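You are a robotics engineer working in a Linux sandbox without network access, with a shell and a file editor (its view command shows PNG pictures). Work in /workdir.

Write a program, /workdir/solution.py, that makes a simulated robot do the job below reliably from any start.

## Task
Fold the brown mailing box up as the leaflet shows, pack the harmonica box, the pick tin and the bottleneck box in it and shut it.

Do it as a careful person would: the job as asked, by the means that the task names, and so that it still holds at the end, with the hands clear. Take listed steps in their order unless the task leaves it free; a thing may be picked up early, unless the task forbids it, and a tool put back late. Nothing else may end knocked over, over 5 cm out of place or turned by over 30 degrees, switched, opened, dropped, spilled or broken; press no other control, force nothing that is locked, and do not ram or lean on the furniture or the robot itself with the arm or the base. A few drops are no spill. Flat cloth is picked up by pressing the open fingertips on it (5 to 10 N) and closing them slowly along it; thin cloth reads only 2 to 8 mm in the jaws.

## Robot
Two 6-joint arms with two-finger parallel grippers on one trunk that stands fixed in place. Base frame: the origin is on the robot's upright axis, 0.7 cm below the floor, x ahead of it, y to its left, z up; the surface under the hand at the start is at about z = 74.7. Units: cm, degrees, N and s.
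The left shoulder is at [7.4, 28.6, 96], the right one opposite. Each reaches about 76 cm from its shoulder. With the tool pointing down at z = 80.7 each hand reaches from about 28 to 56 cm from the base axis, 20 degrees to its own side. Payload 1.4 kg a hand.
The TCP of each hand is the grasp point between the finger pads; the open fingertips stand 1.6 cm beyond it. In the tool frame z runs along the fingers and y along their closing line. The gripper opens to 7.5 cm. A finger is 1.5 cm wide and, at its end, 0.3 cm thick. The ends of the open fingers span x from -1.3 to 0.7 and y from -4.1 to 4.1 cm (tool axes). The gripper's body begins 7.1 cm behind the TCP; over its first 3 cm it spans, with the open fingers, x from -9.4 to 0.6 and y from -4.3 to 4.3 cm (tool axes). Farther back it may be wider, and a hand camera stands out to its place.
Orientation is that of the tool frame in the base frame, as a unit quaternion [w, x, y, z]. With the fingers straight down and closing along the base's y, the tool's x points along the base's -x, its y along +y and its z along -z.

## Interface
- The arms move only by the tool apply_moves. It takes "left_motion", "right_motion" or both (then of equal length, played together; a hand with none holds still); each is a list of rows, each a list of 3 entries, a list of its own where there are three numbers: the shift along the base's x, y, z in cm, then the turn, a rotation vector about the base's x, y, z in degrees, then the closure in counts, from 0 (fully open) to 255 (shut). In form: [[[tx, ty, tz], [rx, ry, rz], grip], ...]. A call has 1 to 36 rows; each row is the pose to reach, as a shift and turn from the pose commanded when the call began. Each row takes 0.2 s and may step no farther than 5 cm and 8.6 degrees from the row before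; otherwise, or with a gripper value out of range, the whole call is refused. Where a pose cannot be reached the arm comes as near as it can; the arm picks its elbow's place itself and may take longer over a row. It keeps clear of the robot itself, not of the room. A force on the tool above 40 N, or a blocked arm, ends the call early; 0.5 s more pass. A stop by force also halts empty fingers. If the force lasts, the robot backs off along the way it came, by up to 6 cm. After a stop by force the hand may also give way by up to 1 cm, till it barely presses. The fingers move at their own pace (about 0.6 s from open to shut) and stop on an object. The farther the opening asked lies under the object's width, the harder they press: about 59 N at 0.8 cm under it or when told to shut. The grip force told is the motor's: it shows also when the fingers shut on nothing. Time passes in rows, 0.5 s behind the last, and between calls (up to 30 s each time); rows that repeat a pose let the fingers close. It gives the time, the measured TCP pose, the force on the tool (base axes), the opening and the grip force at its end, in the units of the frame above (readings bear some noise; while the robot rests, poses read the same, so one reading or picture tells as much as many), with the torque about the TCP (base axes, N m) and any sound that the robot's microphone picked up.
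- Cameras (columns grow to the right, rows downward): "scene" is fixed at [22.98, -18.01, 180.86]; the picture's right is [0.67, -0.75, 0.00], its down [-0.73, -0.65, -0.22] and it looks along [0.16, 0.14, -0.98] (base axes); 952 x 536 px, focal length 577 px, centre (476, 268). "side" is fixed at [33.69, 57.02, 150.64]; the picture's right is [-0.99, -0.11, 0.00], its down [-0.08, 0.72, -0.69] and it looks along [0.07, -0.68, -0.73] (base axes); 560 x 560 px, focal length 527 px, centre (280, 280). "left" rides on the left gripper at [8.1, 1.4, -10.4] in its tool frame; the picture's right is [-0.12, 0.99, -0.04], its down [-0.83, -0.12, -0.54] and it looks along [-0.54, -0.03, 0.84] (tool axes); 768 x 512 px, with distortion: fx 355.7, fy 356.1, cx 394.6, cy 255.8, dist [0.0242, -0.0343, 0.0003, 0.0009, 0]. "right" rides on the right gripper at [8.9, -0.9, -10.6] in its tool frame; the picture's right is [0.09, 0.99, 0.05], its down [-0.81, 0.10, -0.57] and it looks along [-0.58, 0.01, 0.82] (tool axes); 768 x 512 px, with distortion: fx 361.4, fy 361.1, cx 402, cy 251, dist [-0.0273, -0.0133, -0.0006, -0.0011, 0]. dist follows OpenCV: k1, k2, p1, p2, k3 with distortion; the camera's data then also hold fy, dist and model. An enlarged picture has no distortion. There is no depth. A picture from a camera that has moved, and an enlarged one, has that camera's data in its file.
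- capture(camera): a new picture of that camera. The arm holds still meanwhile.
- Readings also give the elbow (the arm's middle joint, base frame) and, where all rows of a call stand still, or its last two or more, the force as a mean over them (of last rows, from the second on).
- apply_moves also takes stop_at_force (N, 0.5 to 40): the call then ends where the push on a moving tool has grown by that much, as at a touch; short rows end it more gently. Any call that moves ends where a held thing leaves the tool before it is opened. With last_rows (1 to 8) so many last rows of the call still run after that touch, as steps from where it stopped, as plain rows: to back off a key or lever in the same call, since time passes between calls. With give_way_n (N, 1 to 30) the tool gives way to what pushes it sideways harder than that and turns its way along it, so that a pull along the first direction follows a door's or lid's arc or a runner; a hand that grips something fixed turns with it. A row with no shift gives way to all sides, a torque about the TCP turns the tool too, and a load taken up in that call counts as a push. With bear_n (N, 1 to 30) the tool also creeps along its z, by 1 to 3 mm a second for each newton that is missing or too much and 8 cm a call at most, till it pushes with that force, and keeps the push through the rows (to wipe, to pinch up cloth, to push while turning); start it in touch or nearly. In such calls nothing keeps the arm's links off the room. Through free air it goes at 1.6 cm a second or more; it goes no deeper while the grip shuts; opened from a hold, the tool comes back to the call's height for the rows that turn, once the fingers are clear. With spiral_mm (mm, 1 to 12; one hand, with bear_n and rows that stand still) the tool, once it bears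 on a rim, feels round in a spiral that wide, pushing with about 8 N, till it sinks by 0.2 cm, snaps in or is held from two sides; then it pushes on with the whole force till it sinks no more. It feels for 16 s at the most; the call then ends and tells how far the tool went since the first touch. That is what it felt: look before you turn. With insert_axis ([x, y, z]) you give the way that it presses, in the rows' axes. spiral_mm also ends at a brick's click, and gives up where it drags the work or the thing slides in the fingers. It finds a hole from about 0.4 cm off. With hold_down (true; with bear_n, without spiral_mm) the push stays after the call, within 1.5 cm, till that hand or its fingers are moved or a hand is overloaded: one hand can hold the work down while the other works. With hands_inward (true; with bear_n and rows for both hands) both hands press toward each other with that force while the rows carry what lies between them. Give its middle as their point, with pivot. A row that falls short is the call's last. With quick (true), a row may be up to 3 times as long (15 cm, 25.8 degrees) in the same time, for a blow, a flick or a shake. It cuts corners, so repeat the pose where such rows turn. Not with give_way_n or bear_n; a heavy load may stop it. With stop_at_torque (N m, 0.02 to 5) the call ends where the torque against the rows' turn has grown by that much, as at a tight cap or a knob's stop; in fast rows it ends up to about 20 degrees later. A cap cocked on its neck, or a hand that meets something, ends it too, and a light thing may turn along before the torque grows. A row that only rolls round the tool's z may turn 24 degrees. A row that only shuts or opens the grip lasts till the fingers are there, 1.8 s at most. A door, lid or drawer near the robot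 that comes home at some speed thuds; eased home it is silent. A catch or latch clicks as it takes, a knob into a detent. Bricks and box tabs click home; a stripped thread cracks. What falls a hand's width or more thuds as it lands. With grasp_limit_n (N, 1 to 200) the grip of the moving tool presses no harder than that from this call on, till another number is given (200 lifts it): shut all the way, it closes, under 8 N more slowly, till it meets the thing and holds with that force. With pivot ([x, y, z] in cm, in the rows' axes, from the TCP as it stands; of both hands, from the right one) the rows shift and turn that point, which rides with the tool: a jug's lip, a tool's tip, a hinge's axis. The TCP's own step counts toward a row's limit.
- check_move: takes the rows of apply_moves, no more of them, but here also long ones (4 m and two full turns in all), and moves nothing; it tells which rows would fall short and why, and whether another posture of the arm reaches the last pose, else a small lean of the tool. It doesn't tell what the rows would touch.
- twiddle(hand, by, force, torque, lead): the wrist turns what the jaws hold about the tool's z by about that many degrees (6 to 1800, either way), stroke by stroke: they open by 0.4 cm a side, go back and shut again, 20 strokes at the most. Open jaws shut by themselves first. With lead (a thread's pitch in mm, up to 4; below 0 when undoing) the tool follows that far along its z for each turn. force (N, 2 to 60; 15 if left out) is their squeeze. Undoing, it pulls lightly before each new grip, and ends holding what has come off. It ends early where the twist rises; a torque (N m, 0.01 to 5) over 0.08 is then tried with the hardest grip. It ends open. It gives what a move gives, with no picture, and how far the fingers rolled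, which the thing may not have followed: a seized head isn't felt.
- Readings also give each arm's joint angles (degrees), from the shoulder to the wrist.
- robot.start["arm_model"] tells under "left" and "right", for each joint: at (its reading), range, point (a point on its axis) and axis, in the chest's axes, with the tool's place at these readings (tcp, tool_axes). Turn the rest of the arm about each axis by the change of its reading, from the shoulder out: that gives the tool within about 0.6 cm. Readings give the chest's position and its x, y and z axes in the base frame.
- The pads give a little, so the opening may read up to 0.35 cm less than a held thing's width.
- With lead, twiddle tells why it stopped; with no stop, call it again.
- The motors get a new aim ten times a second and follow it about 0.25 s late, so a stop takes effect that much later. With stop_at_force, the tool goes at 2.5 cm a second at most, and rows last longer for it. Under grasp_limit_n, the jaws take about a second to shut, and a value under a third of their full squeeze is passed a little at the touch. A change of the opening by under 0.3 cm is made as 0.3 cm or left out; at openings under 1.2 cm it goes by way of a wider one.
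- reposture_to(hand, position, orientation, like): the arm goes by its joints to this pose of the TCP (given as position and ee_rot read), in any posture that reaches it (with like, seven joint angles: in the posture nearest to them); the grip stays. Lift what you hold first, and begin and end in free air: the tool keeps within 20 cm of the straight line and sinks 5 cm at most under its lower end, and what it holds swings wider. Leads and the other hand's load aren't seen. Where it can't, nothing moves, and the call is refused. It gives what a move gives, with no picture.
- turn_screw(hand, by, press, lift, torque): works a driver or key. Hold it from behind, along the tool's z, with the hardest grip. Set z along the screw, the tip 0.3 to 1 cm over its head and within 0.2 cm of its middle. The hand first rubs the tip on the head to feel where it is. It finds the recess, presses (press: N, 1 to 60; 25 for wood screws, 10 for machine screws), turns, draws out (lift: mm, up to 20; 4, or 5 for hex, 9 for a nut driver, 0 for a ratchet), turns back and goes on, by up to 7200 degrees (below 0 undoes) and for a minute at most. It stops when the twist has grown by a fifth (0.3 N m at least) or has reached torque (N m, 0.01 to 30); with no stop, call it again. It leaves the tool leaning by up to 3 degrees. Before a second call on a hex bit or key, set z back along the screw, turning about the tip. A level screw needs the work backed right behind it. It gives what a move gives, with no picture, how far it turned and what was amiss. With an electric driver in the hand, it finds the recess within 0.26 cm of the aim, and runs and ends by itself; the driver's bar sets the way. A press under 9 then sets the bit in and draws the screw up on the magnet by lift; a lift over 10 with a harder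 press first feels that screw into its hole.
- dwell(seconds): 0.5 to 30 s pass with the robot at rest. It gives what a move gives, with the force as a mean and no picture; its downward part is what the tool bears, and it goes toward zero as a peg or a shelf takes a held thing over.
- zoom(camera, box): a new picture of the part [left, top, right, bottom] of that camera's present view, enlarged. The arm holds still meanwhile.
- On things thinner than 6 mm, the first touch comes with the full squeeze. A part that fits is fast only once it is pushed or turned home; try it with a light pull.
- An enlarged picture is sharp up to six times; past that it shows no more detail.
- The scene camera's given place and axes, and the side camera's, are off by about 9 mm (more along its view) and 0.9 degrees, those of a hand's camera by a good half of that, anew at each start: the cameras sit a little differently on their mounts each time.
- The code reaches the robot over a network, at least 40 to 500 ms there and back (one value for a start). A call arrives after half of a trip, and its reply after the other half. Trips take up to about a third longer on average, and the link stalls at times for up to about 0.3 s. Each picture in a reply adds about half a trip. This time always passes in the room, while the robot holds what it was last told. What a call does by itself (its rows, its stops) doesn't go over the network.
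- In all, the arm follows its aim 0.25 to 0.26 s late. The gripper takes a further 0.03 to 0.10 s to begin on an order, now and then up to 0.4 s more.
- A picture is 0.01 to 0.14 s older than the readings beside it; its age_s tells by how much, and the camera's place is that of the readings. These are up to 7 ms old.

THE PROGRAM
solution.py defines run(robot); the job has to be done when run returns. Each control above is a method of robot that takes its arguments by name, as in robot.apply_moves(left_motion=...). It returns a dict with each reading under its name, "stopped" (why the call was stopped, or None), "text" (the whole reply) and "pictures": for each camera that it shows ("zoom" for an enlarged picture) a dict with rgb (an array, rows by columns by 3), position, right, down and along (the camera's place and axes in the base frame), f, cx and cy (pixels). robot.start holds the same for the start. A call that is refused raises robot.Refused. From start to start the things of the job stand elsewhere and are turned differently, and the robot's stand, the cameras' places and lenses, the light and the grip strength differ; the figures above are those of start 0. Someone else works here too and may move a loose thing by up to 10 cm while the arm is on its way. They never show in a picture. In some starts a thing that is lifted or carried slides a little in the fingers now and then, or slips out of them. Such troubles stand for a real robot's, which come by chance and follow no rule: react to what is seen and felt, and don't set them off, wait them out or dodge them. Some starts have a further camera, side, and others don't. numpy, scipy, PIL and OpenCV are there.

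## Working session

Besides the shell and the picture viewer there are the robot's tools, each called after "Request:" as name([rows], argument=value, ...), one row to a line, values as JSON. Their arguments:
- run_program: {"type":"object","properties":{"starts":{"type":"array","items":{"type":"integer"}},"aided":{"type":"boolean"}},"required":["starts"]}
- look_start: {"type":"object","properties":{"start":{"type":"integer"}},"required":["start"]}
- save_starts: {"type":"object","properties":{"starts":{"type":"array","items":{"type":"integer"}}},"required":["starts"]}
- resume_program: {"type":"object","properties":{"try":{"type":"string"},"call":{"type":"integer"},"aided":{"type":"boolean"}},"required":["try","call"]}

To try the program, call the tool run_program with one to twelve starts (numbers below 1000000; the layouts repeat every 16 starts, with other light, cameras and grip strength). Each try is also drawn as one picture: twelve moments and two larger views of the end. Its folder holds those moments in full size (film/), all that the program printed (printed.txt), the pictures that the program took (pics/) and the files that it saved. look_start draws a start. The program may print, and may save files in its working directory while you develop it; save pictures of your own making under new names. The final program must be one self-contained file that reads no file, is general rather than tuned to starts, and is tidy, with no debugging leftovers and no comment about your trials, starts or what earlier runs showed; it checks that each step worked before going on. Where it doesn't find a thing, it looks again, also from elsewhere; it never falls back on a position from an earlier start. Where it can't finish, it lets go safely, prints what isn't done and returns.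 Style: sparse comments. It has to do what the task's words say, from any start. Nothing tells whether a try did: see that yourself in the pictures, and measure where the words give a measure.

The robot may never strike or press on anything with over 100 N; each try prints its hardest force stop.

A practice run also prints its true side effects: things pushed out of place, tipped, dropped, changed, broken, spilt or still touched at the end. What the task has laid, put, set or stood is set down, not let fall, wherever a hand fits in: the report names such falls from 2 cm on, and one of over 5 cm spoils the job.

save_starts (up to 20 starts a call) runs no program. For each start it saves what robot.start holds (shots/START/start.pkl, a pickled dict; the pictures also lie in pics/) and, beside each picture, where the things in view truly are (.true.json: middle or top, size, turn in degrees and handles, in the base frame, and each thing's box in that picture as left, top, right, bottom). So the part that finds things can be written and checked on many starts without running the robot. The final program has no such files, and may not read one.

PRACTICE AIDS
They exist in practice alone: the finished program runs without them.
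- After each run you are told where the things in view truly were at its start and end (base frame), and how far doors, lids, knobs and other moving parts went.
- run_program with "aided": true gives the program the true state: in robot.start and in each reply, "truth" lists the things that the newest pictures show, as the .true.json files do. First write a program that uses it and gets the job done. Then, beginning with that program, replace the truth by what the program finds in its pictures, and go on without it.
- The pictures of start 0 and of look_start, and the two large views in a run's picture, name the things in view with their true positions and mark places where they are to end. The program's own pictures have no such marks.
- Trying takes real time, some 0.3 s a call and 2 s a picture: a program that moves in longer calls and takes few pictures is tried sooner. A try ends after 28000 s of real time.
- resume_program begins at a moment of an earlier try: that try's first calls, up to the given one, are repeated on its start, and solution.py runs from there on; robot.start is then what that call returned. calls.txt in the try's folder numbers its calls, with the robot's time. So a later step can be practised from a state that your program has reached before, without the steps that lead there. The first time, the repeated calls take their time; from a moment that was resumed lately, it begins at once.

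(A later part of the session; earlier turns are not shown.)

```bash
cd /workdir && sed -n 271,510p src/job.py
```

```text
        work.held = inv(self.box.T) @ work.arm.aim if holder else work.held
        self.move(work.arm, [(box.T @ work.held,) for box in way], step=1.6, turn=3.5)
        end = work.arm.aim
        self.home_in(work.arm, end, 0.4)
        self.belief.x[[0, 1, 3]] += between(self.box.T, end @ inv(work.held))[[3, 4, 2]]
        if holder:
            self.review(work.arm, 1.5)
        else:
            self.release(work)
        if tip > 5:
            self.lay_lid(TIPPED)
        if len(way) < len(whole_way):
            self.carry(whole_way[len(way):])

    def fold_ear(self, name, angle):
        start, side = self.box[name], PANELS[name].parent
        base = self.box.but({side: 88}).crease(name)
        around = Stage(shifted(z=3.6 * cosd(self.box[side])) @ on_flap(start, 4.3), 4)
        stages = [Stage(on_flap(a, 4.3), 0.3, {name: a, side: 88}) for a in np.linspace(start, angle, 6)]
        work = self.begin(Stroke(base, [around] + stages, ear_grips(base), [name], 4, NAMES))
        self.expect({name: kept(angle)})
        work.go(around.T, step=1.5)
        work.go(None, 0, grasp_limit_n=20)
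        work.move([(on_flap(a, 4.3),) for a in steps(start, angle, 7)], rest=5)
        self.hold()
        work.move([(on_flap(a, 4.3),) for a in steps(angle, kept(angle), 7)])
        work.leave(3)
        self.review(work.arm, 0.3)

    def tipping(self, name):
        tips = (0, 20, 38, 55)
        return self.wall_holds([PANELS[name].bent(-tip) for tip in tips], [{name: tip} for tip in tips])

    def lift_front(self):
        work = self.take(self.begin(*self.tipping('front')))
        self.expect({'front': 25})
        self.rock(work, 'front', 0, 55)
        self.hold()
        self.rock(work, 'front', 55, 0)
        self.release(work)

    def roll_front(self):
        """The back of a finger lifts the front wall and folds the inner wall over the ears; the jaws press it home."""
        def lifting(front):
            slope = front + fold
            tilt, bite = min(slope / 2 - 55, 0), np.interp(slope, [50, 90], [2.0, 1.5])
            out, up = WALL * heading(front) + 5.53 * heading(slope) - bite * heading(max(slope, 104 + tilt))
            return Stage(spot(out + 0.2, up, tilt), 0, {'front': front})

        def rolling(slope):
            out, up = V(-0.3, WALL + 0.1) + np.interp(slope, [125, 180], [3.9, 1.3]) * heading(slope)
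            opening = np.interp(slope, [95, 145], [0.6, 3.5])
            T = spot(out, up, np.interp(slope, [90, 150], [-10, 0])) @ shifted(y=opening / 2)
            return Stage(T, opening, dict(front=90, top=slope - 90))

        def reached():
            _, out, down = (work.now @ shifted(y=-work.arm.opening / 2))[:3, 3]
            return 90 + atand(-0.3 - out, -down - WALL - 0.1)
        fold = self.box['top'] + self.box['inner']
        fold *= fold > 20
        rise = [lifting(a) for a in steps(self.box['front'], 90, 12)]
        start = rise[0]._replace(T=shifted(0, 1.4, -0.8 * (fold > 0)) @ rise[0].T)
        work = self.begin(Stroke(self.box.crease('front'), [start] + rise[1::2] + [rolling(a) for a in steps(100, 180, 25)] + [PRESSED],
                                 MIDDLE_GRIPS, lineage('inner'), 4, ['floor']))
        self.expect(ROLLED, *SPRUNG)
        work.go(start.T)
        work.move([(s.T, 0, work.push(*2 * heading(s.angles['front'] + fold + 90))) for s in rise], step=1.2)
        for newtons in range(5, 14):
            slope = reached()
            if slope < 138:
                work.go(*rolling(slope + 15)[:2], work.push(*newtons * heading(slope + 112)), step=1.2)
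        for slope, newtons in ((155, 10), (168, 13), (180, 16)):
            work.go(*rolling(slope)[:2], work.push(*newtons * heading(168 + 0.6 * slope)), step=1.2)
        for pull in (4, 6, 8, 10):
            if work.now[1, 3] < -1.6:
                work.go(None, None, work.push(pull, -13), rest=2)
        work.go(spot(-0.7, WALL), None, work.push(-3, -12), step=0.4, rest=2)
        self.lock_front(work)

    def press_front(self):
        """Takes hold again of a front wall that is rolled but has not clicked, and stands it up."""
        def astride(front):
            return Stage(on_flap(front, WALL - 1.2) @ shifted(y=-1.3), 3.6, {'front': front})
        rise = [astride(a) for a in steps(self.box['front'], 93, 12)]
        work = self.begin(Stroke(self.box.crease('front'), rise + [PRESSED], MIDDLE_GRIPS, FRONT_PANELS, 4, ['floor']))
        self.expect(ROLLED, *SPRUNG)
        work.move([stage[:2] for stage in rise], step=1)
        self.lock_front(work)

    def lock_front(self, work):
        for _ in range(5):
            if not self.seat_tabs(work) or self.clicks:
                break
        work.leave(2.5)
        if self.clicks:
            self.belief.lock(ROLLED)
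            self.outcomes = UNCHANGED
        else:
            self.park(self.other(work.arm))
            self.overlook(work.arm, self.box.at(0, -9, 5), 0)
        self.review(work.arm, 0.5)

    def seat_tabs(self, work):
        """Wedges the inner wall down, squeezes the double wall, and bears on it with an easing grip till the tabs click.

        Tells whether the jaws are still astride the wall.
        """
        for newtons in (7, 8, 10, 12, 14):
            outer = np.interp(work.height, [4.3, 5], [0.3, 1])
            if work.height > 1.8:
                work.go(spot(outer - 1.4, work.height - 0.1), 2.8, work.push(-1, -4))
                work.go(spot(outer / 2 - 1.4, max(work.height - 1.6, 1.5)), outer + 2.8,
                        work.push(0, -newtons if work.height > 3.8 else -7), step=0.8)
        work.go(spot(-0.33, max(work.height - 1.5, 1.4)), 0, work.push(0, -2), step=0.4, rest=6, grasp_limit_n=55)
        astride = work.arm.opening > 0.55 or work.height > 4
        if 0.55 < work.arm.opening < 1.15 and work.height < 3:
            if work.height < 1.2:
                work.move([(None, 1.6, NO_PUSH), (spot(-0.33, 2),)], rest=1)
                work.go(None, 0, rest=3)
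            work.go(spot(-0.33, work.height), 0, work.push(0, -28), rest=3)
            for squeeze in (24, 20, 17, 14):
                if not self.clicks and work.height > 0.7:
                    work.go(rest=4, grasp_limit_n=squeeze)
            work.go(None, 0, NO_PUSH)
        work.move([(None, 2), (spot(-0.33, max(work.height, 2.5)),)])
        return astride

    def lid_hand(self, box):
        return self.right if cosd(box['yaw']) < 0 else self.left

    def lid_holds(self):
        strokes = self.tipping('back')
        for stroke in strokes:
            stroke.costs = stroke.costs + (stroke.poses[:, -1] @ V(0, 0, -15, 1))[:, 1] / 30
            stroke.only = self.other(self.lid_hand(self.box))
        return strokes

    def take_for_lid(self):
        return self.holder or self.take(self.begin(*self.lid_holds()))

    def change_hold(self, stroke):
        """Takes the box anew, where it suits a stroke on the lid that the present hold can't bring it to."""
        def rate(box):
            arm = self.lid_hand(box)
            scores = self.scores(arm, stroke, was.but({key: box[key] for key in PLACE}))
            for shuns, most in ((box.T @ stroke.poses[scores.argmax()], 1), (None, 1.3 * FAIR)):
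                for hold in holds:
                    hold.only, hold.shuns = self.other(arm), shuns
                score = scores.max() > 0 and min(scores.max(), self.choose(holds, box).score, most)
                if score > FAIR:
                    break
            return score
        was = self.box
        if was['tip'] > 5:
            self.lay_lid(0)
        self.release(self.holder)
        holds = self.lid_holds()
        self.take(self.begin(*holds, rate=rate))
        if was['tip'] > 5:
            self.lay_lid(TIPPED)

    def lift_back(self):
        holder = self.take_for_lid()
        self.expect({'back': 20})
        self.rock(holder, 'back', 0, 55)
        self.hold()
        self.rock(holder, 'back', 55, 0)
        self.review(holder.arm)

    def push_lid(self, pushes, helper=None):
        """Sets a finger behind the lid, ready to push it through these stages."""
        out, up = WALL * (heading(self.box['back']) - heading(pushes[0].angles['back']))
        first = Stage(spot(out + 1.5, up - 0.8) @ pushes[0].T, pushes[0].opening)
        return self.begin(Stroke(self.box.crease('back'), [first] + pushes[1:], MIDDLE_GRIPS, lineage('flap'), 3, helper))

    def raise_back(self):
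        self.take_for_lid()
        start, length = self.box['back'] + self.box['lid'], LID + PANELS['flap'].reach
        work = self.push_lid([closing(a, length) for a in steps(start, 98, 18)])
        self.expect({'back': 38, 'lid': 0})
        work.move([(work.stroke.stages[0].T,)] + [(closing(a, length).T,) for a in steps(start, 98, 5)], step=2)
        self.hold()
        work.move([(closing(a, length).T,) for a in steps(98, 28, 5)], step=2)
        work.leave(0)
        self.review(work.arm)

    def lay_lid(self, tip):
        """Tips the held box back so that the lid lies on the table, or with `tip` 0 sets it upright again."""
        holder, was = self.take_for_lid(), self.box['tip']
        self.park(self.other(holder.arm))
        self.expect({'tip': tip, 'back': tip, 'lid': 0} if tip else {'back': 30, 'lid': 0})
        if not tip:
            self.belief.expect('tip', 0, 0.01)
        self.rock(holder, 'back', was, tip)
        self.review(holder.arm)

    def shut(self):
        """One hand lowers the lid, whose wings go in by themselves. The other holds the box, then tucks in the flap."""
        back, lid, flap = self.box['back'], self.box['lid'], min(self.box['flap'], 60)
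        if lid < 25:
            rise, hold = [closing(a) for a in np.linspace(back + lid, 115, 21)], (WALL_GRIP, 2.6)
        else:
            rise, hold = [righting(a, lid) for a in np.linspace(back, 93, 6)], (WALL_STOP, 0)
        low, angle = closing(157), np.clip(back + lid, 160, 166)
        above = tucking(angle - 4, flap)
        holds = [Stage(*hold, stage.angles) for stage in rise[::5]] + [Stage(WALL_STOP, 0, closing(148).angles)]
        holds += [above._replace(T=shifted(z=-2) @ above.T), tucking(169, 99), Stage(ON_LID, 4.4, SHUT)]
        ways = grips((-3, -1.5, 0, 1.5, 3), range(-40, 41, 10), lambda x, t: abs(x) / 20 + abs(t) / 100)
        work = self.push_lid(rise[::5] + [closing(148), low, low, low],
                             Stroke(self.box.crease('front'), holds, ways, FRONT_PANELS + ['flap', 'lid']))
        helper = work.helper
        self.expect(SHUT, *AJAR)
        helper.move([hold, (None, 0, HOLD / 3 * (lid < 25))], step=1.5, rest=3, grasp_limit_n=30)
        work.move([stage[:2] for stage in work.stroke.stages[:1] + rise], step=2)
        if lid < 25:
            helper.move([(None, 0, NO_PUSH), (shifted(y=-0.7) @ WALL_GRIP, 2.4), (WALL_STOP @ shifted(y=-1.2),)])
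        work.move([closing(a)[:2] for a in steps(max(115, 93 + lid), 150, 4)])
        helper.move([(WALL_STOP @ shifted(0, -helper.arm.opening / 2, -2.5),), (spot(6, 6.5, -30), 0)], step=1.5)
        work.move([closing(a)[:2] for a in steps(150, 157, 4)])
        self.home_in(work.arm, work.at(low.T))
        helper.move([(spot(4, 13, -30),), holds[-3][:2]])
        self.home_in(helper.arm, helper.at(holds[-3].T))
        self.tuck(helper, angle, flap)
        work.move([(closing(a).T,) for a in steps(157, 105, 8)])
        work.leave(None)
        self.park(work.arm)
        self.overlook(helper.arm, self.box.at(0, -9, 8), 0)
        self.review(helper.arm, 1.5)

    def tuck(self, work, angle, flap):
        """Bends the flap in and brings the lid down with it. Only if the flap passes the front wall is the lid pressed home."""
        work.go(tucking(angle + 2, flap).T, step=0.7)
        for newtons in (4, 6, 8):
            work.move([(tucking(angle, flap + u * (102 - flap)).T, None, work.push(-newtons * u, -1)) for u in steps(0.2, 1, 0.16)], step=0.7)
            work.move([(tucking(170, 100, tilt).T, None, work.push(-newtons, -4, (0, -2, 1))) for tilt in (-30, -18)], step=0.7, rest=2)
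            if work.height < 7:
                work.go(ON_LID, None, work.push(0, -8, -2.2 * EY), turn=5, rest=4)
                self.hold()
                break
        work.go(spot(4, 12, -30), None, NO_PUSH, step=1.5)
```

```bash
cd /workdir && cat src/find.py
```

```text
# ---------------------------------------------------------------- finding things

def level_grid(xs, ys, cell):
    return np.stack(np.meshgrid(np.arange(*xs, cell), np.arange(*ys, cell), 0, indexing='ij'), -1)[:, :, 0]


CELL = 0.4
GRID, PATCH = level_grid((0, 96), (-70, 70), CELL), level_grid((-10, 10), (-10, 10), 0.1)


def from_above(view, grid):
    """The view's tones at the grid's points, and which of them it shows."""
    uv = view.project(grid)
    return view.sample(view.tones, uv), view.shows(uv)


def edge_field(tones):
    """Squared gradients as complex numbers, so that an edge's two senses agree."""
    down, across = np.gradient(tones, axis=(0, 1))
    return ((down + 1j * across) ** 2).sum(-1)


def morphed(image, how, cells):
    return cv2.morphologyEx(np.float32(image), how, cv2.getStructuringElement(cv2.MORPH_ELLIPSE, (2 * cells + 1,) * 2))


def blobs(mask, least):
    """A mask's connected parts, the largest first."""
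    _, labels, stats, _ = cv2.connectedComponentsWithStats(np.uint8(mask))
    areas = stats[:, cv2.CC_STAT_AREA]
    return [labels == i for i in np.argsort(-areas) if i and areas[i] >= least]


def like_wood(tones, shows):
    """Where the picture is bright and warm, as the table and the card are."""
    return shows & (tones[..., 0] > np.percentile(tones[shows, 0], 70) - 0.7) & (tones[..., 1] + tones[..., 2] > 0.3)


def border(points, count):
    """Evenly spaced points round the convex hull of these, and the outward directions there."""
    hull = cv2.convexHull(np.float32(points[:, :2]))[:, 0]
    hull = np.vstack([hull, hull[:1]])
    ends = np.r_[0, np.cumsum(norm(np.diff(hull, axis=0), axis=1))]
    at = np.linspace(0, ends[-1], 2 * count + 1)[1::2]
    side = np.searchsorted(ends, at) - 1
    along = unit(hull[side + 1] - hull[side])
    return hull[side] + (at - ends[side])[:, None] * along, along[:, ::-1] * [1, -1]


def search(view, z, shapes, within):
    """For each shape, given as border points and directions: how well the edges match it at best, and after which shift."""
    tones, shows = from_above(view, GRID + z * EZ)
    edges = edge_field(tones)
    edges *= shows * morphed(like_wood(tones, shows), cv2.MORPH_DILATE, 2) / (cv2.dilate(np.abs(edges), np.ones((5, 5))) + 0.025 ** 2)
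    waves = np.stack(np.meshgrid(*map(np.fft.fftfreq, shows.shape), indexing='ij'), -1)
    edges = fft2(edges) * (np.exp(-40 * dot(waves, waves)) - np.exp(-300 * dot(waves, waves)))
    shifts = waves.reshape(-1, 2) * shows.shape * CELL
    for P, along in shapes:
        here, on = (view.on_level(view.project(Q), z) for Q in (P, P + 0.1 * along))
        template, way = np.zeros(shows.shape, complex), (on - here) @ [10j, -10, 0]
        np.add.at(template, tuple((np.rint((here - GRID[0, 0]) / CELL).astype(int)[:, :2] % shows.shape).T), way ** 2 / (abs(way) + 0.01))
        match = ifft2(edges * fft2(template).conj()).real.ravel() * (norm(shifts, axis=1) < within)
        yield match.max(), shifts[match.argmax()]


class Item:
    """A thing told by its colour. `T` is at the middle of its foot, with x along it."""

    def __init__(self, name, size, colour):
        self.name, self.size, self.colour, self.round = name, V(*size), np.float32([0, *colour]), size[0] == size[1]
        ring = heading(np.arange(0, 360, 30)).T if self.round else itertools.product((-1, 1), repeat=2)
        self.corners = np.array([(x / 2, y / 2, z) for x, y in ring for z in (0, 1)]) * size
        self.coloured = np.maximum(self.corners, V(-99, -99, 0.6 * size[2] * self.round))
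        self.T = self.prism = None

    @property
    def place(self):
        return self.T[:3, 3]

    def lay(self, T):
        self.T, self.prism = T, Prism(moved(T, self.corners), T[2, 3] + self.size[2])

    def match(self, view, near, grid, odds=0):
        """The best pose on the grid, after how well (1 at most) edges follow its outline and the colour falls off across them."""
        def at(image, offsets):
            return np.array([np.roll(image, -k, (0, 1)) for k in np.rint(offsets / cell).astype(int)])
        level, cell = near[2] + 0.6 * self.size[2], norm(grid[0, 1] - grid[0, 0])
        tones, shows = from_above(view, grid * [1, 1, 0] + level * EZ)
        tones = cv2.GaussianBlur(tones, (0, 0), 0.2 / cell)
        likeness, edges = np.where(shows, tones @ self.colour, np.nan), edge_field(tones)
        edges /= np.abs(edges) + (0.09 * cell) ** 2
        best = -np.inf, None
        for yaw in [0] if self.round else np.arange(0, 180, 22.5 * cell):
            P, out = border(view.on_level(view.project(moved(lying(*near, yaw), self.coloured)), level) - near, 32)
            falls = np.tanh((at(likeness, P - 0.45 * out) - at(likeness, P + 0.45 * out)) / 0.2)
            fits = (at(edges, P) * np.complex64(out @ [1, -1j])[:, None, None] ** 2).real * (0.65 + 0.35 * falls)
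            scores = cv2.GaussianBlur(np.nansum(fits, 0) / np.maximum(np.isfinite(fits).sum(0), 24), (0, 0), 0.2 / cell)
            i = np.unravel_index(np.argmax(scores + odds), scores.shape)
            best = max(best, ((scores + odds)[i], lying(*grid[i][:2], near[2], yaw)), key=lambda found: found[0])
        return best


VANTAGES = ((0.3, 0, 12), (0.3, 60, 9), (0.7, -50, 7))
UNCHANGED = ((0, {}),)


def roughly(angles, doubt=6):
    return {name: (angle, doubt) for name, angle in angles.items()}


class Finder(Planner):
    def __init__(self, robot):
        super().__init__(robot)
        self.board = Item('board', (24.8, 14, 0.9), (-0.8, -0.8))
        self.items = [Item('harmonica box', (11, 3.45, 2.5), (-0.3, -1)), Item('pick tin', (5.25, 5.25, 2.2), (1, -0.3)),
                      Item('bottleneck box', (7.2, 3, 3), (-0.6, 1))]
        self.table, self.clutter, self.contents, self.outcomes = None, [], {}, UNCHANGED
        for key, value, doubt in (('x', 38, 20), ('y', 10, 20), ('z', 74.2, 1.2)):
            self.belief.expect(key, value, doubt)

    @property
    def things(self):
        return {**dict(enumerate(self.clutter)), **{item.name: item.prism for item in self.items + [self.board] if item.prism}}

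    def survey(self):
        """Finds the blank, learns the arms' and cameras' errors from it, and maps what else is on the table."""
        for arm in self.arms:
            self.park(arm)
        overview = self.view('scene')
        self.find_blank()
        self.map_table(overview)
        for arm in (self.right, self.left):
            for vantage, opening in enumerate((FULL_OPENING, 0, 0)):
                self.overlook(arm, self.box.at(0, 3, 0), vantage, opening)
                if vantage < 2:
                    self.sight_fingers(arm)
                if not self.look([arm.name]):
                    self.review(arm)
            self.park(arm)
        self.look(self.fixed)
        self.map_table(overview)
        for item in sorted(self.items, key=lambda item: not item.round):
            self.find(item)
        self.find_board(overview)

    def overlook(self, arm, point, vantage, opening=None):
        """Brings a hand's camera over a point, or as near as is easy."""
        slant, roll, height = VANTAGES[vantage]
        out = unit((point - V(6, 30 * arm.side, 0)) * [1, 1, 0])
        shifts = np.array(block(range(-24, 13, 2), range(-20, 21, 4), range(0, 21, 4)))
        poses = pose(point + height * EZ + shifts, np.tile(frame(slant * out - EZ, rot(EZ, roll) @ -out), (len(shifts), 1, 1)))
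        hand = hand_at(arm, poses, FULL_OPENING)
        scores = np.min([2 * arm.ease(poses), room(hand, self.box) / 3, self.clear_of_things(hand) / 3], 0)
        self.travel(arm, poses[np.argmax(np.minimum(scores, 1) - norm(shifts, axis=1) / 100)], opening)

    def vantages(self, points, arm=None):
        """Cameras to look with: as things stand, and then after bringing a free hand over each of these points."""
        yield [*self.fixed, *([arm.name] if arm else [])]
        for vantage, point in itertools.product(range(len(VANTAGES)), points):
            arm = self.left if point[1] > 0 else self.right
            with contextlib.suppress(Mishap):
                self.park(self.other(arm))
                self.overlook(arm, point, vantage)
            yield [*self.fixed, arm.name]

    def whereabouts(self, view, box, turns, within):
        """Where a wide search of a view finds the box, as changes of x, y and yaw, the best first."""
        shapes = [box.but({'yaw': box['yaw'] + turn}).edges(view.p, True)[1:3] for turn in turns]
        scores, shifts = map(np.array, zip(*search(view, box['z'], shapes, within)))
        peaks = (scores >= np.roll(scores, 1)) & (scores >= np.roll(scores, -1))
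        return [V(*shifts[i], turns[i]) for i in np.argsort(-scores) if peaks[i]]

    def look(self, cameras, outcomes=UNCHANGED, within=0):
        """Updates the estimate from new pictures, if they bear out one of the outcomes here or `within` so many cm."""
        box = self.box.but({name: angle for name, (angle, _) in outcomes[0][1].items()})
        views = [self.view(camera, *((box.at(0, 6, 2), max(60, 44 + 1.6 * within)) if camera in self.fixed else ())) for camera in cameras]
        turns, count = (range(-180, 180, 3), 6) if within > 20 else (range(-36, 37, 3), 2)
        places = [(0, {})]
        for view in views[:len(cameras) - (len(cameras) > len(self.fixed))] if within else []:
            for rank, change in enumerate(self.whereabouts(view, box, turns, within)[:count]):
                if norm(change / [1, 1, 3]) < 1.5:
                    break
                places += [(-5 - rank, {key: (box[key] + by, doubt) for key, by, doubt in zip(PLACE, change, (2, 2, 3))})]
        guesses = [(odds + more, {**angles, **place}) for odds, angles in outcomes for more, place in places]
        least = 0 if self.holder else SEEN
        return self.belief.weigh(views, guesses, least) > least

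    def find_blank(self):
        if not any(self.look(cameras, within=30) or cameras[-1] not in self.fixed and self.look(cameras[-1:], within=30)
                   for cameras in self.vantages([V(34, y, self.box['z'] + 12) for y in (10, -10)])):
            raise Trouble('the blank is not to be seen')

    def expect(self, angles, *others):
        """Notes what the coming stroke should do to the creases. It may fall short, or end in one of the other ways."""
        box = self.box
        short = [(odds, roughly({name: box[name] + share * (angle - box[name]) for name, angle in angles.items()}))
                 for share, odds in ((1, 0), (0.7, -3), (0.35, -3), (0, -2))]
        self.outcomes = [(0, roughly(angles, 2))] + short + [(-3, other) for other in others]

    def review(self, arm, slid=0.7):
        """Looks what a stroke has done, and where the box lies now."""
        self.belief.loosen(['x', 'y'], slid)
        self.belief.loosen(['yaw'], 3 * slid)
        self.belief.loosen([key for key in KEYS[4:] if abs(self.box[key]) > 5], 1.5)
        if not self.look([*self.fixed, arm.name], self.outcomes, 14):
            raise Mishap('the box is not as expected')
        self.outcomes = UNCHANGED

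    def map_table(self, view):
        box = self.box
        view.place(view.terms @ self.belief.x)
        tones, shows = from_above(view, GRID + box['z'] * EZ)
        wood = blobs(morphed(like_wood(tones, shows), cv2.MORPH_OPEN, 3), 0)[0]
        wood &= np.min(list(box.distances(GRID + box['z'] * EZ).values()), 0) > 1
        self.table = Prism(GRID[wood], box['z'], 0.6)
        darker = (tones < np.median(tones[wood], 0) - V(0.35, 0.2, 0)).all(-1)
        self.clutter = [Prism(GRID[part], box['z'] + 12, 1) for part in blobs(morphed(shows & darker, cv2.MORPH_OPEN, 3), 500)
                        if np.mean(self.table.beside(GRID[part]) < 0) > 0.4]

    def find_board(self, view):
        middle = np.median([item.place for item in self.items], 0)
        self.board.lay(self.board.match(view, V(*middle[:2], self.box['z']), GRID, -norm((GRID - middle)[..., :2], axis=-1) / 40)[1])

    def odds(self):
        """Nought on the grid where a thing can lie, and far less elsewhere."""
        return -9.0 * np.any([GRID[..., 0] < 18] + [prism.beside(GRID) < 1 for prism in self.clutter], 0)

    def ground(self, point):
        """The point of the box's floor, the board or the table at that place."""
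        box = self.box
        inside = PANELS['floor'].beside(inv(box.T) @ V(*point, 1)) < 0
        on_board = not self.board.prism or self.board.prism.beside(point) < 0
        return V(*point[:2], box['z'] + (2 * HALF_CARD if inside else self.board.size[2] * on_board))

    def spot(self, item, near, cameras):
        """Looks for a thing, most of all near that place, and tells whether it was seen."""
        found = []
        for camera in cameras:
            view = self.view(camera, *((near, 70) if camera in self.fixed else ()))
            for name, F in self.box.frames().items():
                if np.prod(moved(inv(F), np.array([view.p, near + EZ]))[:, 2]) < 0:
                    view.hide(moved(F, PANELS[name].outline @ np.eye(2, 3)), 0.3)
            away = norm((GRID - near)[..., :2], axis=-1)
            place = self.ground(item.match(view, self.ground(near), GRID, self.odds() - away / 100)[1][:3, 3])
            score, T = item.match(view, place, PATCH + place)
            score -= norm(place - near) / 200
            slant = (place - view.p)[:2] / (view.p - place - item.size)[2]
            sureness = inv(np.outer(slant, slant) + np.eye(2) * (1 if camera in self.fixed else 0.15))
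            found += [(score + 0.2 * (camera not in self.fixed), T, sureness)] if score > 0.54 else []
        if found:
            best = max(found, key=lambda sighting: sighting[0])[1]
            weights, shifts = zip(*[(W, W @ (T - best)[:2, 3]) for _, T, W in found if norm((T - best)[:3, 3]) < 3])
            item.lay(shifted(*inv(sum(weights)) @ sum(shifts)) @ best)
        return bool(found)

    def find(self, item, arm=None):
        near = next((other.place for other in [item] + self.items if other.T is not None), V(58, -10, self.box['z']))
        if not any(self.spot(item, near, cameras) for cameras in self.vantages([near, self.box.at(0, 0, 3)], arm)):
            raise Trouble('the %s is not to be seen' % item.name)
```

```bash
cd /workdir && cat src/pack.py
```

```text
# ---------------------------------------------------------------- packing

SLOTS = {'harmonica box': (0, 4.2, 180), 'pick tin': (-3.9, -2.4, 30), 'bottleneck box': (3.1, -2.7, 30)}
GENTLE = 9
PLAYS = ((3.2, 0), (1.8, 0.3))
FLIP, HERE, ABOVE = turned(EX, 180), np.eye(4), shifted(z=-7.5)


def item_grips(item, along=0.2, aside=12):
    """Ways to take a thing by its width, up to a share `along` it from its middle and leaning `aside`."""
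    if item.round:
        ways = list(itertools.product([0], range(0, 360, 15), (0, 15, 30, 40, 46, 51), {12 - aside, 0, aside - 12}))
    else:
        ways = list(itertools.product(V(-along, 0, along) * item.size[0], (0, 180), range(-20, 51, 10), steps(-aside, aside, 12)))
    return (np.array([lying(x, 0, cosd(tilt) - 1.4 - abs(tilt) / 150 - abs(side) / 200, yaw) @ shifted(-sind(tilt)) @ lean(side) @ turned(-EY, tilt)
                      for x, yaw, tilt, side in ways]),
            np.array([abs(x) / 12 + abs(tilt) / 200 + abs(side) / 70 for x, _, tilt, side in ways]))


def hooks(way, best, cost):
    """Ways to slant shut fingers over a thing's rim, their straight edge leading the `way`, their tips away from the `best` one."""
    ways = list(itertools.product(range(0, 360, 10), (45, 51, 57), (-100, 100)))
    poses = np.array([turned(EZ, yaw) @ turned(-EY, tilt) @ turned(EZ, roll) @ shifted(z=1.7) for yaw, tilt, roll in ways])
    return poses, cost + V(*ways)[:, 1] / 150 + poses[:, :3, 2] @ best / 4 - poses[:, :3, 0] @ way / 3


def slot(item, arrangement):
    """The poses on the box's floor that a thing may have when the three are turned and mirrored so."""
    (x, y, step), (turn, mirror) = SLOTS[item.name], arrangement
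    return [turned(EZ, turn) @ lying(mirror * x, y, 2 * HALF_CARD, yaw) for yaw in range(0, 360, step)]


class Packer(Folder):
    arrangements = list(itertools.product((0, 90, 180, 270), (1, -1)))

    def in_box(self, item):
        return inv(self.box.T) @ item.T

    def unpacked(self):
        return [item for item in self.items if item.name not in self.contents]

    def slots(self, item):
        """The places for a thing in the arrangement begun with, or if they are taken, the roomiest of all in the box."""
        def clearance(T):
            P = moved(T, np.concatenate([item.corners * share for share in (1, 0.6, 0.2)]))
            return min([7.8 - np.abs(P[:, :2]).max()] + [prism.beside(moved(box, P)).min() for prism in taken])
        box, taken = self.box.T, [other.prism for other in self.items if other.name in self.contents]
        free = [T for each in self.arrangements for T in slot(item, each) if clearance(T) > 0.2]
        anywhere = [lying(x, y, 2 * HALF_CARD, yaw) for x, y, yaw in block(range(-5, 6), range(-5, 6), range(0, 360, 45)) if not free]
        return free or [T for T in sorted(anywhere, key=clearance)[-24:] if clearance(T) > 0]

    def plans(self, item, box, least=FAIR):
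        """The ways to take a thing while the box lies so, each with a stroke that sets it down in that same grip."""
        def stroke(T, opening, back_off, which):
            stages = [Stage(ABOVE, opening), Stage(HERE, opening)]
            return Stroke(T @ FLIP, stages, (ways[which], costs[which]), [item.name, 'board', 'floor'], back_off)
        (ways, costs), width = item_grips(item), item.size[1]
        for arm, (play, extra) in itertools.product(self.arms, PLAYS):
            take = stroke(inv(box.T) @ item.T, min(width + play, FULL_OPENING), 3, ...)
            take_scores = self.scores(arm, take, box)
            good = take_scores >= least
            for T in self.slots(item) if good.any() else []:
                put = stroke(T, width + 1.2, 0, good)
                scores = np.minimum(self.scores(arm, put, box), take_scores[good])
                i = np.argmax(scores - put.costs - (scores < least))
                if scores[i] >= least:
                    yield Option(scores[i], put.costs[i] + extra, take, arm, put.grips[i], None), put

    def place_for_packing(self):
        """Where the box should lie so that most of the things can be put in, or None if no place will do."""
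        places, best, most = self.places(), None, 0
        for rank, box in enumerate(places[:30:3] + places[30::20][:60]):
            count = sum(any(self.plans(item, box)) for item in self.unpacked())
            if count > most:
                best, most = box, count
            if best and most + rank / 20 >= len(self.unpacked()):
                break
        return best

    def approach(self, item, option):
        """Brings the hand over a thing and looks whether it still lies there."""
        work, was = Work(self, option.stroke, option.arm, option.grip), item.T
        work.arrive()
        self.park(self.other(work.arm))
        if not self.spot(item, item.place, [work.arm.name, 'scene']):
            self.find(item)
            work.arrive()
        turn = 0 if item.round else wrap(between(was, item.T)[2], 180)
        if norm((item.T - was)[:3, 3]) > 2 or abs(turn) > 12:
            raise Mishap('the %s has moved' % item.name)
        item.lay(pose(item.place, rot(EZ, turn) @ was[:3, :3]))
        work.stroke.base = self.in_box(item) @ FLIP
        close = shifted(z=-3.5) @ work.stroke.stages[1].T
        work.go(close)
        self.home_in(work.arm, work.at(close))
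        return work

    def pack(self, item, option, put):
        work = self.approach(item, option)
        work.go(HERE, step=1)
        work.go(None, 0, grasp_limit_n=GENTLE, rest=5)
        try:
            work.go(ABOVE, step=1.5)
            self.deliver(item, Work(self, put, work.arm, work.grip))
        except Mishap:
            self.deliver(item, work)
            raise
        self.arrangements = [each for each in self.arrangements if norm((slot(item, each)[0] - put.base)[:3, 3]) < 0.7]
        self.review(work.arm, 0.3)
        self.find(item, work.arm)
        if np.abs(moved(self.in_box(item), item.corners)[:, :2]).max() < 7.9:
            self.contents[item.name] = self.in_box(item)

    def deliver(self, item, work):
        """Sets a thing down at the end of a stroke, if the hand still has it."""
        arm, load, item.prism = work.arm, moved(inv(work.grip) @ FLIP, item.corners), None
        if arm.opening > 1.5:
            self.travel(arm, work.at(ABOVE), 0, (load, np.zeros(len(load))))
            with contextlib.suppress(Mishap):
                self.review(arm, 0.2)
        if arm.opening > 1.5:
            work.go(ABOVE)
            self.home_in(arm, work.at(ABOVE))
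            work.move([(shifted(z=-1),), (HERE, None, work.push(0, -3))], step=1, rest=2)
            self.go(arm, None, arm.opening + 1.3, NO_PUSH, rest=2)
            self.go(arm, work.at(ABOVE), step=1.5)
            item.lay(work.base @ FLIP)

    def drawings(self, item, arm, hooked):
        """Strokes that draw a thing toward the arm, or away from the box's wall: in the jaws, or hooked by the fingertips."""
        def stroke(start, shift, ways, opening=0, turn=0):
            stages = [Stage(pose(start) @ T, min(opening, FULL_OPENING)) for T in (shifted(z=-6), HERE, lying(*shift, turn))]
            return Stroke(self.in_box(item) @ FLIP, stages, ways, [item.name, 'board'] + NAMES * inside, 3, only=arm)
        (length, width, height), inside = item.size, bool(PANELS['floor'].beside(self.in_box(item)[:3, 3]) < 0)
        best = unit(((self.box.at(0, 0, 0) if inside else V(6, 30 * arm.side, 0)) - item.place) * [1, 1, 0]) @ (item.T @ FLIP)[:3, :3]
        poses, costs = item_grips(item, 0.36, 24)
        if inside:
            yield stroke(0 * EZ, 2.5 * best, (poses, costs + 1.5 * poses[:, :3, 2] @ best), width + 1.2)
        elif not hooked:
            lengthwise = np.clip(wrap(atand(best[1], best[0]), 180), -40, 40) * (not item.round)
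            for (play, extra), turn in itertools.product(PLAYS, {0, lengthwise / 2, lengthwise}):
                yield stroke(0 * EZ, 4.5 * best, (poses, costs + extra - abs(turn) / 100), width + play, turn)
        for swerve in (0, 55, -55) * hooked:
            way = rot(EZ, swerve) @ best
            if item.round:
                yield stroke(-way * (width / 2 + 1.3) - height * EZ, 6 * rot(EZ, 0.7 * swerve) @ best, hooks(way, best, abs(swerve) / 80))
            elif abs(way[1]) > 0.5:
                yield stroke(V(length / 4, -width / 2, 0) * np.sign(way) - 1.5 * way - height * EZ, 7 * way, hooks(way, best, abs(swerve) / 80))

    def draw(self, items):
        """Shifts one of these things, none of which can be packed from where it lies."""
        options = []
        for hooked in (False, True):
            options += [(self.choose(self.drawings(item, arm, hooked), self.box), item) for item in items for arm in self.arms]
            option, item = max(options, key=lambda pair: (min(pair[0].score, FAIR), -pair[0].cost))
            if option.score > FAIR / 2:
                break
        if option.arm is None:
            raise Trouble('no hand reaches the %s' % item.name)
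        work = self.approach(item, option)
        _, start, end = work.stroke.stages
        work.go(start.T, step=0.8)
        work.go(None, 0, grasp_limit_n=GENTLE, rest=5)
        work.go(end.T, step=0.7, rest=2)
        work.move([(None, start.opening), (shifted(z=-8) @ end.T,)], step=1.5)
        item.lay(work.base @ end.T @ inv(start.T) @ FLIP)
        self.find(item, work.arm)

    def pack_next(self):
        for item in self.items:
            if item.name in self.contents:
                item.lay(self.box.T @ self.contents[item.name])
            elif not item.prism:
                self.find(item)
        for item in self.unpacked():
            plans = list(self.plans(item, self.box, FAIR / 2))
            if plans:
                return self.pack(item, *max(plans, key=lambda plan: plan[0].score - plan[0].cost))
        place = self.place_for_packing()
        if place and place.way:
            self.carry(place.way)
        else:
            self.draw(self.unpacked())


# ---------------------------------------------------------------- the job

class Job(Packer):
    def until(self, done, act, tries=3):
        for _ in range(tries):
            if done():
                break
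            try:
                act()
            except Mishap:
                self.recover()
        return done()

    def bend(self, name, wanted, least, act, tries=3):
        """Works on a crease till it stays at the wanted angle, or at the least that will do."""
        if not self.until(lambda: self.box[name] >= wanted, act, tries) and self.box[name] < least:
            raise Trouble('the %s stays at %d degrees' % (name, self.box[name]))

    def let_go(self, arm):
        """Sets down the box if the hand holds it, and takes the hand off whatever it may touch."""
        work, arm.holding = arm.holding, None
        if work:
            self.park(self.other(arm))
            with contextlib.suppress(Mishap):
                if not arm.empty:
                    self.rock(work, 'back', self.box['tip'], 0)
            self.belief.loosen(['back'], abs(self.box['tip']) / 3)
            self.belief.expect('tip', 0, 0.01)
        self.go(arm, None, None, NO_PUSH)
        if work or arm.opening > arm.wanted_opening + 0.12:
            self.go(arm, None, min(arm.opening + 2.5, FULL_OPENING), rest=2)
        if arm.tip[2] < self.box['z'] + 10:
            self.go(arm, arm.aim @ shifted(z=-6), step=1.5)

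    def clear_hands(self):
        for arm in sorted(self.arms, key=lambda arm: bool(arm.holding)):
            self.let_go(arm)
        for arm in self.arms:
            self.park(arm)

    def recover(self):
        self.clear_hands()
        self.belief.loosen(PLACE, 2)
        self.belief.loosen(NAMES[1:], 3)
        outcomes = [(odds or -5, angles) for odds, angles in self.outcomes]
        for again, cameras in enumerate(self.vantages([self.box.at(0, 0, 8)])):
            if again and self.look(cameras, outcomes, 30 if again > 1 else 14):
                self.outcomes = UNCHANGED
                return
        raise Trouble('the box is not to be seen')

    def raise_flap(self, name, lean_to, bend_to, wanted, least):
        def act():
            if PANELS[name].parent == 'lid' and self.box['tip'] < 35:
                self.lay_lid(TIPPED)
            elif self.box[name] < next(enough):
                self.break_crease(name)
            elif self.box[name] < RAISED:
                self.stand_up(name, lean_to)
            else:
                self.overbend(name, bend_to)
        enough = itertools.cycle((13, 13, BROKEN))
        self.bend(name, RAISED, RAISED, act, 14)
        self.bend(name, wanted, least, act, 6)

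    def handier_first(self, kind):
        return sorted((kind + '+', kind + '-'), key=lambda name: abs((self.box.T @ self.box.crease(name))[0, 3] - 41))

    def fold_sides(self):
        for name in self.handier_first('side'):
            self.raise_flap(name, 125, 152, 74, 68)

    def fold_ears(self):
        for side in '+-':
            self.bend('front ear' + side, 70, 65, lambda: self.fold_ear('front ear' + side, 132))
        for side in '+-':
            self.bend('back ear' + side, 84, 76, lambda: self.fold_ear('back ear' + side, 152))

    def fold_front(self):
        def act():
            if self.box['top'] + self.box['inner'] > 85:
                self.press_front()
            else:
                self.roll_front()
        self.bend('front', 15, 10, self.lift_front)
        if not self.until(lambda: self.clicks, act, 5):
            raise Trouble('the tabs have not clicked')

    def fold_back(self):
        self.lid_spread = True
        self.bend('back', 12, 9, self.lift_back)
        self.bend('back', 30, 20, self.raise_back)

    def fold_wings(self):
        self.raise_flap('flap', 108, 108, 48, 42)
        for name in self.handier_first('wing'):
            self.raise_flap(name, 125, 160, 84, 72)
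        self.lid_spread = False
        self.until(lambda: not self.holder, self.set_down)

    def set_down(self):
        self.lay_lid(0)
        place = self.place_for_packing()
        if place and place.way:
            self.carry(place.way)
        self.release(self.holder)

    def pack_all(self):
        for arm in self.arms:
            self.park(arm)
        for item in self.items:
            self.find(item)
        if not any(self.plans(self.items[0], self.box)):
            self.arrangements = [each for each in self.arrangements if abs(cosd(self.box['yaw'] + each[0])) > 0.7]
        if not self.until(lambda: not self.unpacked(), self.pack_next, 24):
            raise Trouble('the %s is not in the box' % self.unpacked()[0].name)
        self.items = []

    def shut_lid(self):
        if not self.until(lambda: self.box['back'] + self.box['lid'] > 177 and self.box['flap'] > 65, self.shut, 5):
            raise Trouble('the lid stays open')


def run(robot):
    job = Job(robot)
    todo = [('find the blank', job.survey), ('fold up the sides', job.fold_sides), ('fold in the ears', job.fold_ears),
            ('roll the front wall', job.fold_front), ('fold up the back wall', job.fold_back),
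            ('fold the wings and the flap', job.fold_wings), ('pack the three things', job.pack_all), ('shut the lid', job.shut_lid)]
    try:
        while todo:
            todo[0][1]()
            todo.pop(0)
    except (Trouble, robot.Refused, ValueError, IndexError, np.linalg.LinAlgError, cv2.error) as trouble:
        print('Not done: %s (%s).' % (', '.join(name for name, _ in todo), trouble))
    job.clear_hands()
```

```bash
cd /workdir && ls runs/095_start89 | head -30; ls runs/095_start89/film; ./lg 095_start89 130 | cut -c1-130 | head -70
```

```text
calls.txt
f0004.pkl
f0008.pkl
f0012.pkl
f0014.pkl
f0019.pkl
f0023.pkl
f0025.pkl
f0027.pkl
f0033.pkl
f0041.pkl
f0043.pkl
f0054.pkl
f0056.pkl
f0066.pkl
f0068.pkl
f0076.pkl
f0078.pkl
f0087.pkl
f0089.pkl
f0101.pkl
f0104.pkl
f0115.pkl
f0118.pkl
f0130.pkl
f0132.pkl
f0142.pkl
f0146.pkl
f0158.pkl
f0162.pkl
00_0s.png
01_38s.png
02_76s.png
03_123s.png
04_175s.png
05_257s.png
06_366s.png
07_506s.png
08_694s.png
09_814s.png
10_953s.png
11_1079s.png
runs/095_start89
cameras scene
   [28] spot pick sc [67.9  7.9 76.1] err [-0.   0.4  0.3]  
   [29] spot harm sc [67.6 13.9 76.1] err [-0.1  0.3  0.3] +1 
   [30] spot bott sc [65.2 -0.2 76.1] err [-0.   0.4  0.3] +1 
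[41] bc S-: box 38.9 14.7 -166 S-=16
[54] stand_up S-: S-=65
[66] overbend S-: S-=86
[76] carry 43,6,-185: box 42.7 5.6 176
[87] bc S+: S+=12
[101] stand_up S+: box 43.6 4.3 176 S+=64
   set overbend S+ 0.34 right
[115] overbend S+: S+=83
[130] FE+: FE+=77
[142] FE-: FE-=78
[158] BE+: BE+=90
[171] carry 38,4,-184: box 38.2 4.1 176
[185] BE-: BE-=90
[200] lift_front: S-=82 F=24
   !! [230] roll_front heard: click, click
[236] roll_front: S-=89 S+=89 FE-=90 FE+=90 F=90 T=80 I=99
[250] lift_back: B=21
[260] raise_back: B=38
[265] lay_lid: box 38.3 3.8 176 tilt47 B=47
[268] lay_lid: box 38.3 3.7 176 B=34
[271] carry 38,7,-175: box 38.5 6.4 -175 tilt1 
[274] lay_lid: box 38.5 6.2 -175 tilt47 B=47
[284] bc FL: FL=20
   !! [289] stand_up FL stopped in row 5 (right hand): the held thing left the tool; the commanded pose is now the measured one
   !! [290] stand_up FL stopped in row 1 (right hand): the held thing left the tool; the commanded pose is now the measured one
[301] stand_up FL: FL=55
[312] bc W-: W-=16
[325] stand_up W-: W-=65
[337] overbend W-: W-=96
[341] lay_lid: box 38.3 6.2 -175 B=34
[344] carry 42,6,-176: box 42.1 6.4 -175 
[347] lay_lid: box 42.2 6.2 -175 tilt46 B=47
[358] bc W+: W+=17
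[370] stand_up W+: W+=64
[374] lay_lid: box 42.2 6.3 -175 B=34
[379] carry 38,6,-175: box 39.1 6.1 -175 tilt4 
[382] lay_lid: box 38.8 6.1 -175 tilt47 B=47(42)
[394] overbend W+: W+=91
[398] lay_lid: box 39.0 5.7 -175 B=34
[402] fold_wings: 
   [405] spot harm sc [67.4 13.  75.9] err [-0.3 -0.6  0.1] -1 
   [406] spot pick sc [67.6  7.  75.9] err [-0.3 -0.5  0.1]  
   [407] spot bott sc [64.8 -1.1 75.9] err [-0.4 -0.5  0.1] +1 
   [411] spot harm le+sc [66.9 13.  75.9] err [-0.8 -0.6  0.1] -3 
[419] pack harm: 
[427] pack harm: 
   [429] spot harm sc+le [38.8  1.3 75.3] err [-0.9 -0.2  0.1] +1 
   [432] spot pick le+sc [67.5  7.1 75.9] err [-0.4 -0.4  0.1]  
[440] pack pick: 
[448] pack pick: 
   [450] spot pick sc+le [42.6  8.2 75.3] err [-0.1 -0.3  0.1]  
   [453] spot bott le+sc [64.7 -0.7 75.9] err [-0.5 -0.1  0.1] +1 
[462] pack bott: 
[469] pack bott: 
   [471] spot bott sc+le [35.3  8.  75.3] err [-0.7 -0.5  0.1] -0 
[501] shut: B=88 L=94 FL=85
```

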